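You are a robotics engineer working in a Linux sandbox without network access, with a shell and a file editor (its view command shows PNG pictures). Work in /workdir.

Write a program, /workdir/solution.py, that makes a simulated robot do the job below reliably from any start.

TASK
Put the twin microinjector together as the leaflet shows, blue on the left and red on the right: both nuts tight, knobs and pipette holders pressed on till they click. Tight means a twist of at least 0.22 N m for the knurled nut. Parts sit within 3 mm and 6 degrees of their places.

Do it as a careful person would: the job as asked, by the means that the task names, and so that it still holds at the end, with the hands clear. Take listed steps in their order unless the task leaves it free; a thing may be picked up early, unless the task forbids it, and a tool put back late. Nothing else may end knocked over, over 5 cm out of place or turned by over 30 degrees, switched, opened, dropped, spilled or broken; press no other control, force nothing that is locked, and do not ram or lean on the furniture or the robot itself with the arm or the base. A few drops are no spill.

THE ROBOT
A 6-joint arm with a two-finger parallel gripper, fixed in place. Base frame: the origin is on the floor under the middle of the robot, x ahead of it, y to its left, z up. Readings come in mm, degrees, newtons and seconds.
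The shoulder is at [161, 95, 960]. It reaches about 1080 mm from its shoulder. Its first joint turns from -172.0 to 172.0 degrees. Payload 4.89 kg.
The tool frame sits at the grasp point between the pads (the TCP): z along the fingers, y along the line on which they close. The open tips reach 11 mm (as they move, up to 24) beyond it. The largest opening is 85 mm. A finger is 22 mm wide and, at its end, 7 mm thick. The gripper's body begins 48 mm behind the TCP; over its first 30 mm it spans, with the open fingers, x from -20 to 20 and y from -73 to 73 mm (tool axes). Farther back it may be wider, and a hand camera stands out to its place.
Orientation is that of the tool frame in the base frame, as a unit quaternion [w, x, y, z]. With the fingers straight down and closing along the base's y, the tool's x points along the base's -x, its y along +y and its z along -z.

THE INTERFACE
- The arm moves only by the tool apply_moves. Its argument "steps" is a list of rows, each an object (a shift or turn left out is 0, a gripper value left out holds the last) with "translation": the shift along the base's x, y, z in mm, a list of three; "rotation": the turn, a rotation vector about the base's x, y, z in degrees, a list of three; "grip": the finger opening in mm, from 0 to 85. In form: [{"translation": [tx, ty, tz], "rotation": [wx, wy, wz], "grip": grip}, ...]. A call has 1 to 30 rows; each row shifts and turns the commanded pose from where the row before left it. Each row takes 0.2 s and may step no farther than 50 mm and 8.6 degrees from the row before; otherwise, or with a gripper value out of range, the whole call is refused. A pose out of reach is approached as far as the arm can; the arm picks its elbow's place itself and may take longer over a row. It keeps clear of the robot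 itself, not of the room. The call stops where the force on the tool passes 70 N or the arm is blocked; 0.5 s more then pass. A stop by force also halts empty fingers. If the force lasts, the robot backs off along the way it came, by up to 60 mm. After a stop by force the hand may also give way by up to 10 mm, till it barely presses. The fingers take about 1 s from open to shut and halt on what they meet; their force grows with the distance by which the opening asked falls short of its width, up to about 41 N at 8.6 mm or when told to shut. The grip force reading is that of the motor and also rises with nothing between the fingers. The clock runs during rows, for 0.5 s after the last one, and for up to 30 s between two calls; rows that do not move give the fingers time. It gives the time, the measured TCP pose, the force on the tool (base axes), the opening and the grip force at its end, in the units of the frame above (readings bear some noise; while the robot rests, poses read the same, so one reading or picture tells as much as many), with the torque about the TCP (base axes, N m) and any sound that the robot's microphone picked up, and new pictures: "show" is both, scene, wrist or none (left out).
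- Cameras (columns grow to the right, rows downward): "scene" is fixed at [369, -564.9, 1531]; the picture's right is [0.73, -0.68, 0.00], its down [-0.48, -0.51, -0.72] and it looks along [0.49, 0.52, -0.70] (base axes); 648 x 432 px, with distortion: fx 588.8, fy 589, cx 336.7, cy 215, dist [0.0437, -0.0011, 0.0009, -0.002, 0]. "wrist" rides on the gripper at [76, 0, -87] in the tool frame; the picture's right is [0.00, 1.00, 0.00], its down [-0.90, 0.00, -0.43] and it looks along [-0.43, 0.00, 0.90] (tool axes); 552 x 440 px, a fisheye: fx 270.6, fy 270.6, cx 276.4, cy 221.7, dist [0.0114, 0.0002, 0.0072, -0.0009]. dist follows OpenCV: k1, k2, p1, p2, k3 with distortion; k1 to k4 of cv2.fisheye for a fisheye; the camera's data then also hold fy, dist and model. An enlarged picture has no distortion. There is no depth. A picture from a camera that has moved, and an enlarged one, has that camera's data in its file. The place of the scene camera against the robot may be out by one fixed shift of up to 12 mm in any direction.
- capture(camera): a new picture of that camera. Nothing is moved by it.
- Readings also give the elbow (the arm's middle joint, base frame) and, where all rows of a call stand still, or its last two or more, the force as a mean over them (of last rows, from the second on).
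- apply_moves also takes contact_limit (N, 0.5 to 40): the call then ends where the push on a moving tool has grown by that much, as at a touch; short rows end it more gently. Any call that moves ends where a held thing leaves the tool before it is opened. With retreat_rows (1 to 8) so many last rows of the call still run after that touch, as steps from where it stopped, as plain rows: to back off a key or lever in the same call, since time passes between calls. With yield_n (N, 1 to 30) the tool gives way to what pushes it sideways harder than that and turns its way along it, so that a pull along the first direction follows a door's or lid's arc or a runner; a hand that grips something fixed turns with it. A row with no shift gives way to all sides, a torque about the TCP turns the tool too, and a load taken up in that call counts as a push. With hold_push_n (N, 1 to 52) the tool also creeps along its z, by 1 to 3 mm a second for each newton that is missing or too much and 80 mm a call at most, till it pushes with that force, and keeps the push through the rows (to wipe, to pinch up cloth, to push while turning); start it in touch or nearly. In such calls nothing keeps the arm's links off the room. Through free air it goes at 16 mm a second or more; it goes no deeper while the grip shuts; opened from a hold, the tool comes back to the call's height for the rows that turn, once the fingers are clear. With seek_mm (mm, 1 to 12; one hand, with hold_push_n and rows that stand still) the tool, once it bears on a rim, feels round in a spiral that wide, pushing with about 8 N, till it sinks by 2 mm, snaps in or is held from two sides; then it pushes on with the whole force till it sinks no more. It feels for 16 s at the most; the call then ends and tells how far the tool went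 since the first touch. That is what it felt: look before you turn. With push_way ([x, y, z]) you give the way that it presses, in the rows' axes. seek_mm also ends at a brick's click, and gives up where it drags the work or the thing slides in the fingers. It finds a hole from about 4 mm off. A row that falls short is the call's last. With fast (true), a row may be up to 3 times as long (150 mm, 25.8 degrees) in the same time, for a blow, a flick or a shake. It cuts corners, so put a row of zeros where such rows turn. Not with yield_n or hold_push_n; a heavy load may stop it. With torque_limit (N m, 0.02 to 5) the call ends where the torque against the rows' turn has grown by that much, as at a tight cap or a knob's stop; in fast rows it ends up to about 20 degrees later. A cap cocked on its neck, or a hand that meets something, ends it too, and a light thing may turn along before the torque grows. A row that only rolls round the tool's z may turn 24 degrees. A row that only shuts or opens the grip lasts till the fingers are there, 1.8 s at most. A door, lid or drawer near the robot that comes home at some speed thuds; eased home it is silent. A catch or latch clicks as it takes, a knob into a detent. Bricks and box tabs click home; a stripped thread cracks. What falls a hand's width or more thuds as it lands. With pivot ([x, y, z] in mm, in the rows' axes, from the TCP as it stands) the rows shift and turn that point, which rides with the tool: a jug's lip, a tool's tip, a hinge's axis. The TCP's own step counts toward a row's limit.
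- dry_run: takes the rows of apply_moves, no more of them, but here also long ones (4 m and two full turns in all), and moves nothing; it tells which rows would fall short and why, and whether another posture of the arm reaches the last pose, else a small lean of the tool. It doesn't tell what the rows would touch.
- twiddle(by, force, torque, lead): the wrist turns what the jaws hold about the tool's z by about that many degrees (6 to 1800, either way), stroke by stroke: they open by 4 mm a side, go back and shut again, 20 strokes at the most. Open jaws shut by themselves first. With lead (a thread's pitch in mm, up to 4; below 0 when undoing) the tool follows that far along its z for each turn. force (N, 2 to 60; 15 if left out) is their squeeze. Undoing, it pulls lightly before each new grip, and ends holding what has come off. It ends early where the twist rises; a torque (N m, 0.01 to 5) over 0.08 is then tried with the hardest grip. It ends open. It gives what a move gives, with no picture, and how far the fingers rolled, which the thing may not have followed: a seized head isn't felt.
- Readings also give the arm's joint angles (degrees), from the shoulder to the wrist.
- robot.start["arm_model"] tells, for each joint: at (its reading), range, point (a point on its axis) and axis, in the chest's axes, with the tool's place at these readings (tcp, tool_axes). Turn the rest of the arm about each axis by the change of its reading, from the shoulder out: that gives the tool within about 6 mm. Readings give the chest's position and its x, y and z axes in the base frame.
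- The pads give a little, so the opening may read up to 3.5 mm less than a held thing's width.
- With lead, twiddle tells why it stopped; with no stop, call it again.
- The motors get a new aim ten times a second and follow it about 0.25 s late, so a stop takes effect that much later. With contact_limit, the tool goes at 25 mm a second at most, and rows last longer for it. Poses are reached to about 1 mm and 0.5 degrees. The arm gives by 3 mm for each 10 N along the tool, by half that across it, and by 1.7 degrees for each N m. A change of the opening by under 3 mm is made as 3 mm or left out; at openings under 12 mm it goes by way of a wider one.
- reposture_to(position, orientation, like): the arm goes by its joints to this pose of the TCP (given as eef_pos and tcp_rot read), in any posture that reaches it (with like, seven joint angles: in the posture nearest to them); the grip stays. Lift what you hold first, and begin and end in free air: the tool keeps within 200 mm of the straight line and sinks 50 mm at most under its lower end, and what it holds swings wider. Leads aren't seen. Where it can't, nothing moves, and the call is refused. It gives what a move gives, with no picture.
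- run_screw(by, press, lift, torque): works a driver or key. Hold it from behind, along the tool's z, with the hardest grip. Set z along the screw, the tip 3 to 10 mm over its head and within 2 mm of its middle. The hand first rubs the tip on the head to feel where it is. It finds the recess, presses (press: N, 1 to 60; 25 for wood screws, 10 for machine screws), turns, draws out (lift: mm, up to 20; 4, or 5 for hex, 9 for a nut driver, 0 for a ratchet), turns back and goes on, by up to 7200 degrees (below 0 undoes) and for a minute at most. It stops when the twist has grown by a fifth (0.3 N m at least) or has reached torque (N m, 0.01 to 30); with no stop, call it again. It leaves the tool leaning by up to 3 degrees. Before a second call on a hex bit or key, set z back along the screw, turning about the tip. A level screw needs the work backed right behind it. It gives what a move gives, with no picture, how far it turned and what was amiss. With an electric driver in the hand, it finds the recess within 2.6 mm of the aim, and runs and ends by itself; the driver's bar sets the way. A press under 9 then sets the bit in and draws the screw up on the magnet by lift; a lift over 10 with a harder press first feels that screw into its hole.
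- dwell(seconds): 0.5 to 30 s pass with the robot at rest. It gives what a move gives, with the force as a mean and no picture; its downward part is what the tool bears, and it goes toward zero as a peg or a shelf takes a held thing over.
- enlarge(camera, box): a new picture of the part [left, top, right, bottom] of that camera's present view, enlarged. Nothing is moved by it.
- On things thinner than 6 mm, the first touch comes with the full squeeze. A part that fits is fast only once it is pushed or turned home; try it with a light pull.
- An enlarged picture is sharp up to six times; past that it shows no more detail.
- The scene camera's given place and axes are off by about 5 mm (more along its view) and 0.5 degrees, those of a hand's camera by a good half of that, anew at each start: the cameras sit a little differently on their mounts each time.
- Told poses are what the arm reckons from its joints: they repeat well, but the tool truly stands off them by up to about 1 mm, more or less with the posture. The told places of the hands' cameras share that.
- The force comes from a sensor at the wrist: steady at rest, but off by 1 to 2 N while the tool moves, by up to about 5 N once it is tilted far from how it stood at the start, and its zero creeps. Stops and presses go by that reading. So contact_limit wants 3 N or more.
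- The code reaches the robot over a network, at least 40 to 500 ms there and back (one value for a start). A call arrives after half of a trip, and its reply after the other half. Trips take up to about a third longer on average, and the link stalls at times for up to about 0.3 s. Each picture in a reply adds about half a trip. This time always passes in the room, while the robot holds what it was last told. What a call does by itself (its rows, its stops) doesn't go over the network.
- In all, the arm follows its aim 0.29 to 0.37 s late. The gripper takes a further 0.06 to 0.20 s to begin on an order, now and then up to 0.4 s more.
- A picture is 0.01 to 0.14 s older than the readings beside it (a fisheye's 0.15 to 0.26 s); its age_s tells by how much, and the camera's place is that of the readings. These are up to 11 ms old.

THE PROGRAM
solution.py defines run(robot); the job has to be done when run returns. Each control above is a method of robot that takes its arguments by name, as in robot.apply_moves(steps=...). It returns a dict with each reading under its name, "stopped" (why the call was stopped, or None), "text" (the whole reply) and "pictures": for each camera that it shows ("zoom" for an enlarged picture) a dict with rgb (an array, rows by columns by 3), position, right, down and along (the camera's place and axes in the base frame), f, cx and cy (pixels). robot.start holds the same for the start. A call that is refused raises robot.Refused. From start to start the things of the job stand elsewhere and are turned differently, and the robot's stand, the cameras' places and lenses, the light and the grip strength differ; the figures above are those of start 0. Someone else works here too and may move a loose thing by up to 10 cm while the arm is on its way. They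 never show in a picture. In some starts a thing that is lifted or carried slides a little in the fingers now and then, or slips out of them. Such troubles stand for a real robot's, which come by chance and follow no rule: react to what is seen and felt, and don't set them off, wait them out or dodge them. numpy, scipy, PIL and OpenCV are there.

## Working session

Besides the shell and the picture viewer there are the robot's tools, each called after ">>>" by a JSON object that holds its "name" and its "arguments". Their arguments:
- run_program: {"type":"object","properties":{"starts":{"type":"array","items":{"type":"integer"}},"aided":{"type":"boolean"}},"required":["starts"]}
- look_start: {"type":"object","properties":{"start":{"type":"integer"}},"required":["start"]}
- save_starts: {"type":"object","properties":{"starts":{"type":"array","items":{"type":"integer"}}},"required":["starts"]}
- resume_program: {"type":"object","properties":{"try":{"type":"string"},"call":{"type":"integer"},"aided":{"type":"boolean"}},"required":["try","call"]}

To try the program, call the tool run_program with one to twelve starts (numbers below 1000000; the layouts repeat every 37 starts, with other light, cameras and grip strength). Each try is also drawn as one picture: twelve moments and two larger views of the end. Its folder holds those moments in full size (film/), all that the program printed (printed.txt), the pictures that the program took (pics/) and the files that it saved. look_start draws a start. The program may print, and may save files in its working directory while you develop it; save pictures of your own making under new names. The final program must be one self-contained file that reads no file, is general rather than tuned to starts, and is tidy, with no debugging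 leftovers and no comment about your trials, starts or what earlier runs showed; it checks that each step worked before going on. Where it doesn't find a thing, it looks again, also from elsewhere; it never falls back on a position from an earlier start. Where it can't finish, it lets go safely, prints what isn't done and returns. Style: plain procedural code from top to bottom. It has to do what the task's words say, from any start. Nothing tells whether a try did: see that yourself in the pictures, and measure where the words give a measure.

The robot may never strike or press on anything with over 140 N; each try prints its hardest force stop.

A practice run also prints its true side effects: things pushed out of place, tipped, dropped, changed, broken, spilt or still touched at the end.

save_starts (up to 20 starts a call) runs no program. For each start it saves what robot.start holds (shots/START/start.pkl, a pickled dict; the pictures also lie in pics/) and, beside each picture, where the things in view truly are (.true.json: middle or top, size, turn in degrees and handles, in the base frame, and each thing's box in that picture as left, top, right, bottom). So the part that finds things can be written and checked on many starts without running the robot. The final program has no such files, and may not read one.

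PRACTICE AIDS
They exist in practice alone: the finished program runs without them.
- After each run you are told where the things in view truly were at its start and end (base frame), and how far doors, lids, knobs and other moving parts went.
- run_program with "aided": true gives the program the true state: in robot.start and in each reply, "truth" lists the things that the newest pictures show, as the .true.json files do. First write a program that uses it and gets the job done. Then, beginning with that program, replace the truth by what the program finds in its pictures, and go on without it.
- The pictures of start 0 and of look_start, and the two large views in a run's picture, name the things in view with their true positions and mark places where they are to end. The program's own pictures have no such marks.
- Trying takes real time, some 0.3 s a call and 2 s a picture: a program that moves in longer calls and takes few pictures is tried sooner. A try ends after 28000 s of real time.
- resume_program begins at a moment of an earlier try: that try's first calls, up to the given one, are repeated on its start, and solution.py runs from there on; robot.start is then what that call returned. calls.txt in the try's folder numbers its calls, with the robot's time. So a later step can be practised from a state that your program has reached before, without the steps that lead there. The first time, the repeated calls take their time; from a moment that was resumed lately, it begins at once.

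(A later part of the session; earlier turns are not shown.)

>>> {"name": "run_program", "arguments": {"starts": [73,85,141,179,217,255]}}

```text
start 73: the program ran to its end; ended at 901 s after 438 calls; force stops 0; side effects: none; picture: runs/041_start73/film.png
truly, at the start (base frame, mm): seal ring middle [800.0, 290.0, 747.0], turned 101.0 degrees; injector barrel middle [656.0, 306.0, 774.0], turned -104.0 degrees; blue piston middle [798.0, 100.0, 774.0], turned 31.0 degrees; seal ring middle [688.0, -308.0, 747.0], turned 54.0 degrees; injector barrel middle [833.0, -121.0, 774.0], turned 69.0 degrees; red piston middle [780.0, -349.0, 774.0], turned -29.0 degrees; knurled nut middle [769.0, 346.0, 756.0], turned 115.0 degrees; blue knob middle [789.0, 196.0, 752.0], turned -41.0 degrees; blue pipette holder middle [835.0, 285.0, 793.0], turned -90.0 degrees; knurled nut middle [817.0, -216.0, 756.0], turned -95.0 degrees; red knob middle [831.0, -405.0, 752.0], turned -15.0 degrees; red pipette holder middle [805.0, -270.0, 793.0], turned -90.0 degrees; injector base middle [700.0, -30.0, 771.0], turned -90.0 degrees
truly, at the end (base frame, mm): injector barrel middle [716.0, 18.0, 820.0], turned -135.0 degrees; blue piston middle [716.0, 18.0, 842.0], turned 76.0 degrees; injector barrel middle [717.0, -78.0, 820.0], turned 84.0 degrees; red piston middle [716.0, -77.0, 842.0], turned 1.0 degrees; knurled nut middle [716.0, 18.0, 784.0], turned 73.0 degrees; blue knob middle [716.0, 18.0, 872.0], turned -81.0 degrees; blue pipette holder middle [666.0, 46.0, 813.0], turned -105.0 degrees; knurled nut middle [716.0, -78.0, 784.0], turned -53.0 degrees; red knob middle [716.0, -77.0, 872.0], turned 15.0 degrees; red pipette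 holder middle [666.0, -106.0, 813.0], turned -75.0 degrees; injector base middle [700.0, -30.0, 771.0], turned -90.0 degrees; injector kit board middle [775.0, -30.0, 761.0], turned -90.0 degrees
The injector is assembled.

start 85: the program ran to its end; ended at 1030 s after 441 calls; force stops 0; side effects: none; picture: runs/041_start85/film.png
truly, at the start (base frame, mm): seal ring middle [974.0, 373.0, 747.0], turned 33.0 degrees; injector barrel middle [801.0, 224.0, 774.0], turned 42.0 degrees; blue piston middle [679.0, -104.0, 774.0], turned -40.0 degrees; seal ring middle [668.0, -217.0, 746.0], turned 176.0 degrees; injector barrel middle [770.0, -409.0, 748.0], turned -1.0 degrees; red piston middle [932.0, -192.0, 774.0], turned -93.0 degrees; knurled nut middle [714.0, 311.0, 756.0], turned 107.0 degrees; blue knob middle [898.0, 289.0, 752.0], turned 94.0 degrees; blue pipette holder middle [885.0, 335.0, 793.0], turned -90.0 degrees; knurled nut middle [843.0, -38.0, 756.0], turned 8.0 degrees; red knob middle [849.0, -281.0, 752.0], turned -167.0 degrees; red pipette holder middle [855.0, -220.0, 793.0], turned -90.0 degrees; injector base middle [750.0, 20.0, 771.0], turned -90.0 degrees; injector kit board middle [825.0, 20.0, 761.0], turned -90.0 degrees
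truly, at the end (base frame, mm): injector barrel middle [766.0, 68.0, 820.0], turned 26.0 degrees; blue piston middle [766.0, 68.0, 842.0], turned -25.0 degrees; injector barrel middle [767.0, -28.0, 820.0], turned 74.0 degrees; red piston middle [767.0, -28.0, 842.0], turned -79.0 degrees; knurled nut middle [766.0, 68.0, 784.0], turned 69.0 degrees; blue knob middle [766.0, 68.0, 872.0], turned 35.0 degrees; blue pipette holder middle [716.0, 96.0, 813.0], turned -120.0 degrees; knurled nut middle [766.0, -28.0, 784.0], turned -19.0 degrees; red knob middle [767.0, -28.0, 872.0], turned -123.0 degrees; red pipette holder middle [716.0, -56.0, 813.0], turned -76.0 degrees; injector base middle [750.0, 20.0, 771.0], turned -90.0 degrees; injector kit board middle [825.0, 20.0, 761.0], turned -90.0 degrees
The injector is assembled.

start 141: the program ran to its end; ended at 868 s after 416 calls; force stops 0; side effects: none; picture: runs/041_start141/film.png
truly, at the start (base frame, mm): seal ring middle [703.0, -203.0, 747.0], turned -9.0 degrees; injector barrel middle [949.0, -60.0, 774.0], turned 134.0 degrees; blue piston middle [731.0, 292.0, 774.0], turned -47.0 degrees; seal ring middle [769.0, -450.0, 747.0], turned -87.0 degrees; injector barrel middle [655.0, -104.0, 766.0], turned -160.0 degrees; red piston middle [676.0, -277.0, 774.0], turned 0.0 degrees; knurled nut middle [780.0, 200.0, 756.0], turned 83.0 degrees; blue knob middle [915.0, 126.0, 752.0], turned 61.0 degrees; blue pipette holder middle [885.0, 235.0, 793.0], turned -90.0 degrees; knurled nut middle [868.0, -194.0, 756.0], turned 93.0 degrees; red knob middle [833.0, -371.0, 752.0], turned -49.0 degrees; red pipette holder middle [855.0, -320.0, 793.0], turned -90.0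 degrees
truly, at the end (base frame, mm): injector barrel middle [766.0, -33.0, 820.0], turned 135.0 degrees; blue piston middle [766.0, -33.0, 842.0], turned -77.0 degrees; injector barrel middle [766.0, -129.0, 820.0], turned -145.0 degrees; red piston middle [766.0, -128.0, 842.0], turned 30.0 degrees; knurled nut middle [766.0, -32.0, 784.0], turned 61.0 degrees; blue knob middle [766.0, -33.0, 872.0], turned 46.0 degrees; blue pipette holder middle [716.0, -4.0, 813.0], turned -105.0 degrees; knurled nut middle [766.0, -128.0, 784.0], turned 101.0 degrees; red knob middle [766.0, -128.0, 872.0], turned -71.0 degrees; red pipette holder middle [716.0, -156.0, 814.0], turned -75.0 degrees; injector base middle [750.0, -80.0, 771.0], turned -90.0 degrees; injector kit board middle [825.0, -80.0, 761.0], turned -90.0 degrees
The injector is assembled.

start 179: the program ran to its end; ended at 1193 s after 486 calls; force stops 0; side effects: none; picture: runs/041_start179/film.png
truly, at the start (base frame, mm): seal ring middle [763.0, 81.0, 747.0], turned 76.0 degrees; injector barrel middle [527.0, 354.0, 748.0], turned -80.0 degrees; blue piston middle [601.0, 319.0, 774.0], turned -79.0 degrees; seal ring middle [841.0, -219.0, 747.0], turned 99.0 degrees; injector barrel middle [575.0, -202.0, 774.0], turned -25.0 degrees; red piston middle [833.0, -63.0, 774.0], turned 127.0 degrees; knurled nut middle [717.0, 374.0, 756.0], turned -108.0 degrees; blue knob middle [806.0, 246.0, 752.0], turned 50.0 degrees; blue pipette holder middle [785.0, 335.0, 793.0], turned -90.0 degrees; knurled nut middle [765.0, -90.0, 756.0], turned 78.0 degrees; red knob middle [756.0, -357.0, 752.0], turned 169.0 degrees; red pipette holder middle [755.0, -220.0,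 793.0], turned -90.0 degrees; injector base middle [650.0, 20.0, 771.0], turned -90.0 degrees; injector kit board middle [725.0, 20.0, 761.0], turned -90.0 degrees
truly, at the end (base frame, mm): injector barrel middle [667.0, 68.0, 820.0], turned -104.0 degrees; blue piston middle [667.0, 68.0, 842.0], turned -109.0 degrees; injector barrel middle [666.0, -28.0, 820.0], turned 10.0 degrees; red piston middle [666.0, -28.0, 842.0], turned 128.0 degrees; knurled nut middle [666.0, 68.0, 784.0], turned -142.0 degrees; blue knob middle [667.0, 68.0, 872.0], turned 35.0 degrees; blue pipette holder middle [617.0, 96.0, 813.0], turned -120.0 degrees; knurled nut middle [666.0, -28.0, 784.0], turned 88.0 degrees; red knob middle [666.0, -28.0, 872.0], turned -164.0 degrees; red pipette holder middle [616.0, -56.0, 813.0], turned -75.0 degrees; injector base middle [650.0, 20.0, 771.0], turned -90.0 degrees; injector kit board middle [725.0, 20.0, 761.0], turned -90.0 degrees
blue ring: the ring did not come up with the fingers
The injector is assembled.

start 217: the program ran to its end; ended at 1026 s after 443 calls; force stops 0; side effects: none; picture: runs/041_start217/film.png
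truly, at the start (base frame, mm): seal ring middle [882.0, -165.0, 747.0], turned 154.0 degrees; injector barrel middle [855.0, 19.0, 774.0], turned 83.0 degrees; blue piston middle [784.0, -61.0, 774.0], turned -16.0 degrees; seal ring middle [658.0, -421.0, 747.0], turned -3.0 degrees; injector barrel middle [700.0, -510.0, 748.0], turned -10.0 degrees; red piston middle [906.0, -296.0, 774.0], turned 171.0 degrees; knurled nut middle [707.0, 305.0, 755.0], turned -139.0 degrees; blue knob middle [857.0, 190.0, 752.0], turned -17.0 degrees; blue pipette holder middle [835.0, 235.0, 793.0], turned -90.0 degrees; knurled nut middle [796.0, -225.0, 756.0], turned -134.0 degrees; red knob middle [838.0, -448.0, 752.0], turned -60.0 degrees; red pipette holder middle [805.0, -320.0, 793.0], turned -90.0 degrees
truly, at the end (base frame, mm): injector barrel middle [716.0, -32.0, 820.0], turned 82.0 degrees; blue piston middle [716.0, -32.0, 842.0], turned -16.0 degrees; injector barrel middle [716.0, -129.0, 820.0], turned 162.0 degrees; red piston middle [716.0, -128.0, 842.0], turned -173.0 degrees; knurled nut middle [716.0, -32.0, 784.0], turned -175.0 degrees; blue knob middle [716.0, -32.0, 872.0], turned -9.0 degrees; blue pipette holder middle [666.0, -4.0, 813.0], turned -105.0 degrees; knurled nut middle [716.0, -128.0, 784.0], turned -122.0 degrees; red knob middle [716.0, -128.0, 872.0], turned -30.0 degrees; red pipette holder middle [666.0, -156.0, 813.0], turned -60.0 degrees; injector base middle [700.0, -80.0, 771.0], turned -90.0 degrees; injector kit board middle [775.0, -80.0, 761.0], turned -90.0 degrees
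The injector is assembled.

start 255: the program ran to its end; ended at 1254 s after 579 calls; force stops 0; side effects: none; picture: runs/041_start255/film.png
truly, at the start (base frame, mm): seal ring middle [713.0, 345.0, 747.0], turned 167.0 degrees; injector barrel middle [945.0, -20.0, 774.0], turned -88.0 degrees; blue piston middle [953.0, 208.0, 774.0], turned 160.0 degrees; seal ring middle [719.0, -207.0, 747.0], turned 100.0 degrees; injector barrel middle [968.0, -230.0, 774.0], turned 80.0 degrees; red piston middle [636.0, -87.0, 745.0], turned 94.0 degrees; knurled nut middle [827.0, 391.0, 756.0], turned -137.0 degrees; blue knob middle [897.0, 241.0, 752.0], turned -83.0 degrees; blue pipette holder middle [885.0, 335.0, 793.0], turned -90.0 degrees; knurled nut middle [856.0, -75.0, 756.0], turned 102.0 degrees; red knob middle [721.0, -292.0, 752.0], turned -3.0 degrees; red pipette holder middle [855.0, -220.0, 793.0], turned -90.0 degrees
truly, at the end (base frame, mm): injector barrel middle [767.0, 68.0, 820.0], turned -88.0 degrees; blue piston middle [767.0, 69.0, 842.0], turned -170.0 degrees; injector barrel middle [766.0, -28.0, 820.0], turned 95.0 degrees; red piston middle [766.0, -28.0, 842.0], turned 33.0 degrees; knurled nut middle [766.0, 68.0, 784.0], turned -161.0 degrees; blue knob middle [767.0, 69.0, 872.0], turned -98.0 degrees; blue pipette holder middle [716.0, 96.0, 813.0], turned -120.0 degrees; knurled nut middle [766.0, -28.0, 784.0], turned 93.0 degrees; red knob middle [766.0, -28.0, 872.0], turned 27.0 degrees; red pipette holder middle [716.0, -56.0, 813.0], turned -75.0 degrees; injector base middle [750.0, 20.0, 771.0], turned -90.0 degrees; injector kit board middle [825.0, 20.0, 761.0], turned -90.0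 degrees
blue ring: the ring did not come up with the fingers
red ring: the ring did not come up with the fingers
The injector is assembled.
```

```bash
cd /workdir && ls runs/041_start255 && for d in runs/040_* runs/041_*; do echo "== $d"; cat $d/printed.txt; done; head -5 runs/041_start255/calls.txt; grep -n -i "twiddle" runs/041_start255/calls.txt | head
```

```text
calls.txt
film
film.png
pics
printed.txt
solution.py
== runs/040_start128
The injector is assembled.
== runs/040_start194
The injector is assembled.
== runs/040_start199
The injector is assembled.
== runs/040_start294
The injector is assembled.
== runs/040_start331
The injector is assembled.
== runs/040_start36
The injector is assembled.
== runs/041_start141
The injector is assembled.
== runs/041_start179
blue ring: the ring did not come up with the fingers
The injector is assembled.
== runs/041_start217
The injector is assembled.
== runs/041_start255
blue ring: the ring did not come up with the fingers
red ring: the ring did not come up with the fingers
The injector is assembled.
== runs/041_start73
The injector is assembled.
== runs/041_start85
The injector is assembled.
1 0.1 s capture
2 0.5 s enlarge
3 3.7 s apply_moves
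4 3.9 s capture
5 4.3 s enlarge
355:355 698.5 s twiddle
356:356 743.4 s twiddle
357:357 758.7 s twiddle
392:392 865.0 s twiddle
393:393 909.1 s twiddle
394:394 922.9 s twiddle
```

View /workdir/runs/041_start255/film.png

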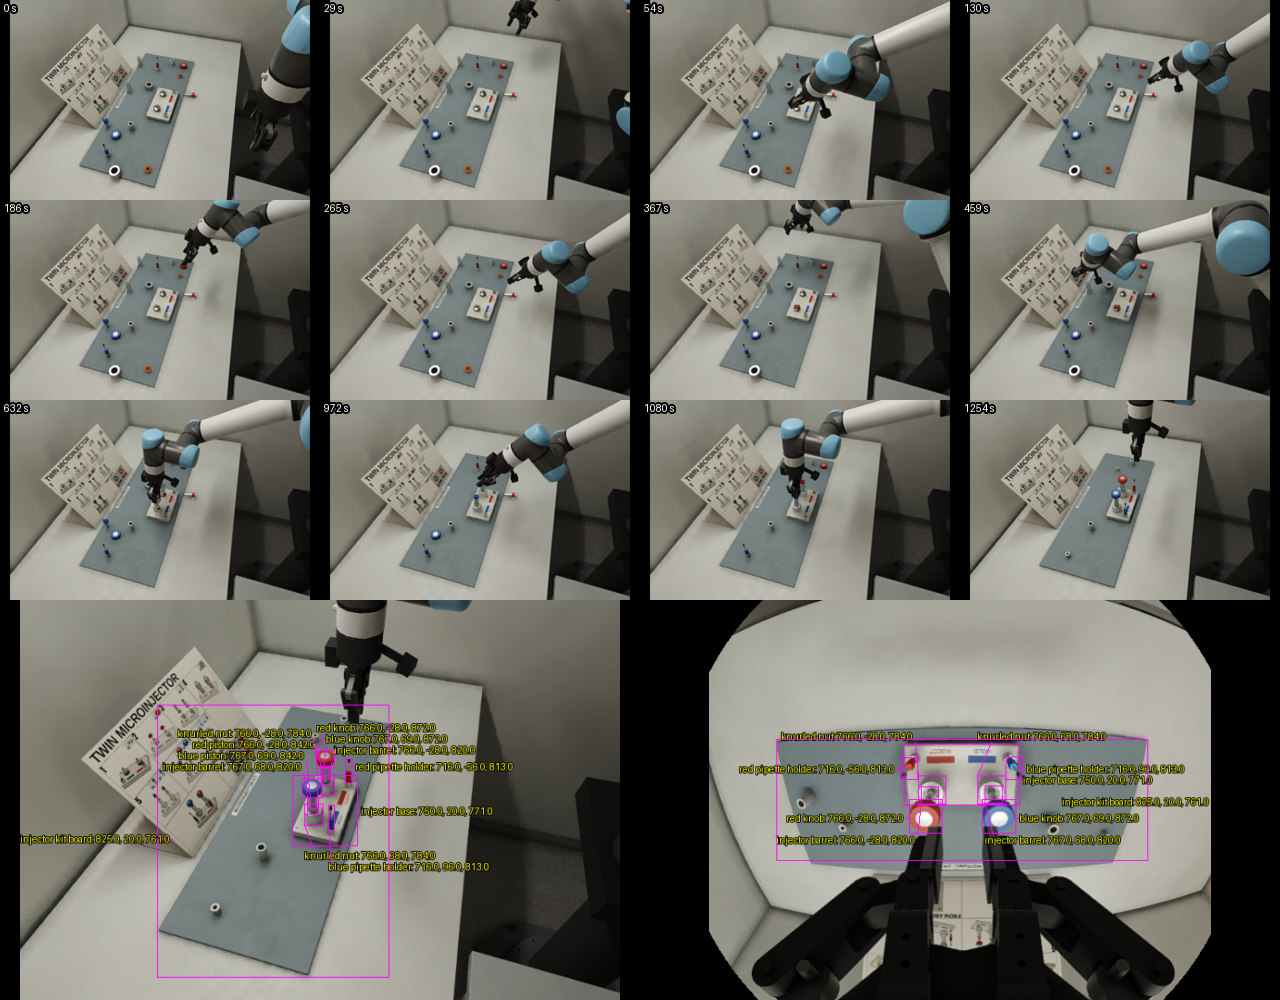

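View /workdir/runs/041_start179/film.png

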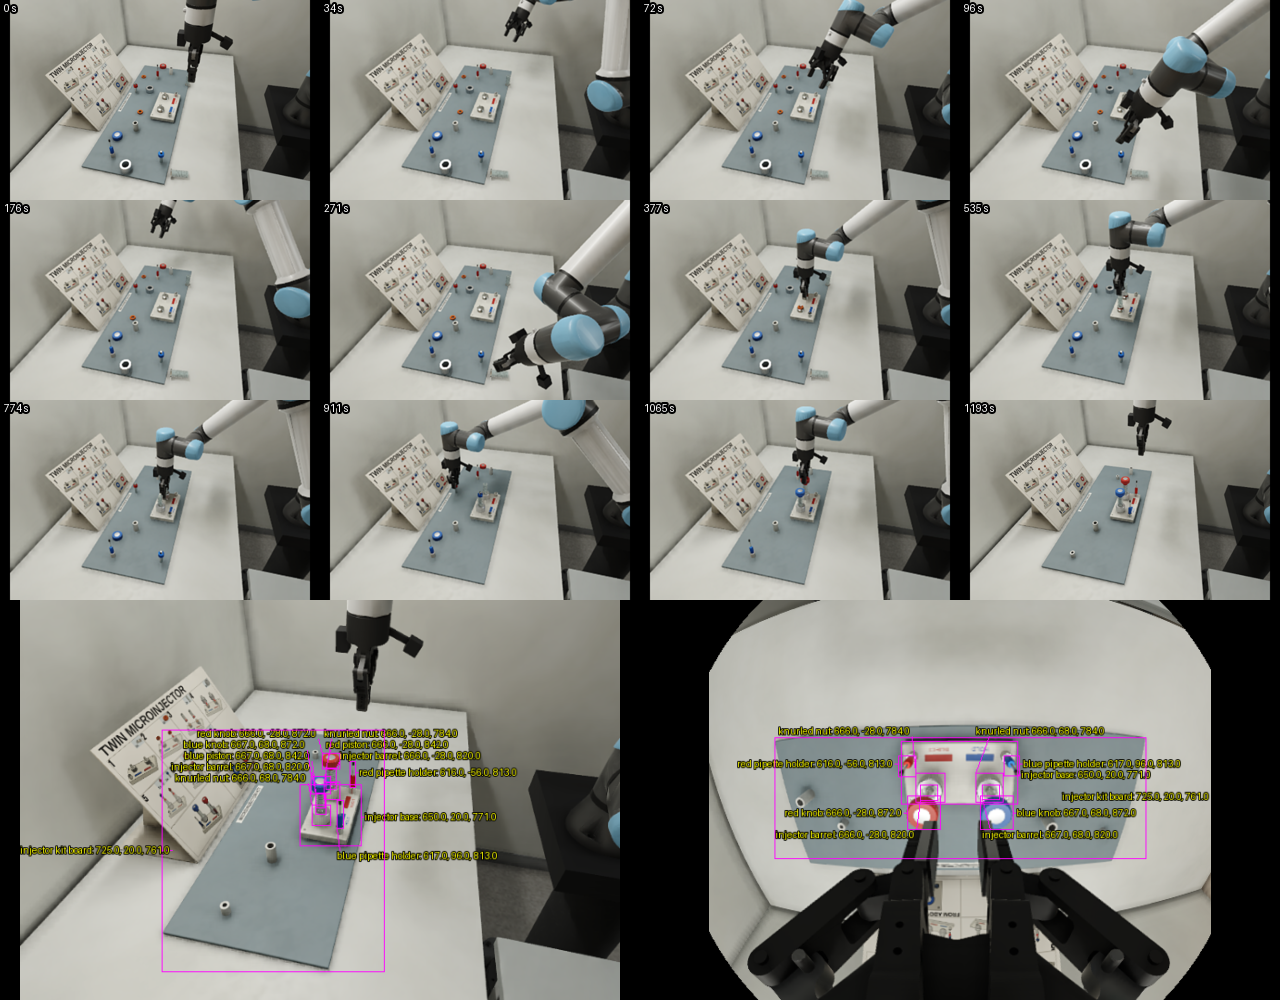

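```bash
cd /workdir && cmp solution.py runs/041_start255/solution.py && cmp solution.py runs/040_start36/solution.py && echo identical; grep -n -E "open\(|imwrite|imread|pickle|truth|np\.(load|save)|TODO|debug" solution.py; grep -n "^import\|^from" solution.py; grep -n -B32 -A4 "did not come up" solution.py | head -120; grep -n "twiddle" solution.py
```

```text
identical
8:from collections import Counter
9:from functools import lru_cache
10:from itertools import product
11:from types import SimpleNamespace
13:import cv2
14:import numpy as np
15:from scipy.optimize import least_squares
16:from scipy.spatial.transform import Rotation
986-
987-def last_look(job, part):
988-    """The part as it shows from just off the grasp."""
989-    view = make_view(zoom(job, middle(part), 100 + height(part.kind)), job.mount)
990-    found = fit_part([view], part, np.eye(3)[:2] * 1.5, [], (1.2, 0.7, 0.4))
991-    if found.score < 0.35 * SHAPES[part.kind]["score"] or np.linalg.norm(found.foot - part.foot) > 4:
992-        raise Lost(f"the {part.kind} is no longer where it was seen")
993-    return found
994-
995-
996-def pick_up(job, part, grasp):
997-    """Take a loose part and lift it."""
998-    p, R, opening = grasp
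999-    job.tried.append((middle(part), R))
1000-    set_grip(job, opening)
1001-    travel(job, p - STAND_OFF * R[:, 2], R)
1002-    found = part if hidden(job, part, p, R, obstacles(job, part)) else last_look(job, part)
1003-    p = p + found.foot - part.foot
1004-    shift(job, p - (STAND_OFF - 5) * R[:, 2] - job.p)
1005-    shift(job, p - job.p, step=5, contact_limit=5)
1006-    if np.linalg.norm(p - job.p) > 3:
1007-        shift(job, -STAND_OFF * R[:, 2])
1008-        raise Lost(f"the fingers met something on their way to the {part.kind}")
1009-    set_grip(job, FITS[part.kind]["grip"])
1010-    across = np.array([1, 0, 1])
1011-    job.held = make_part(part.kind, part.paint, (found.foot - job.p) @ job.R * across, unit(part.axis @ job.R * across))
1012-    job.loose = [other for other in job.loose if other is not part]
1013-    stop = holding(job) and shift(job, UP * 30, step=8)
1014-    if not holding(job):
1015-        job.held = None
1016-        set_grip(job, opening)
1017-        shift(job, -STAND_OFF * R[:, 2])
1018:        raise Lost(f"the {part.kind} did not come up with the fingers")
1019-    if stop:
1020-        raise Trouble(f"the lift was cut short: {stop}")
1021-
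1022-
1256:        note(job, job.robot.twiddle(by=-450, force=30, lead=-NUT_PITCH))
1260:        reply = note(job, job.robot.twiddle(by=540, force=20, torque=NUT_TORQUE, lead=NUT_PITCH))
```

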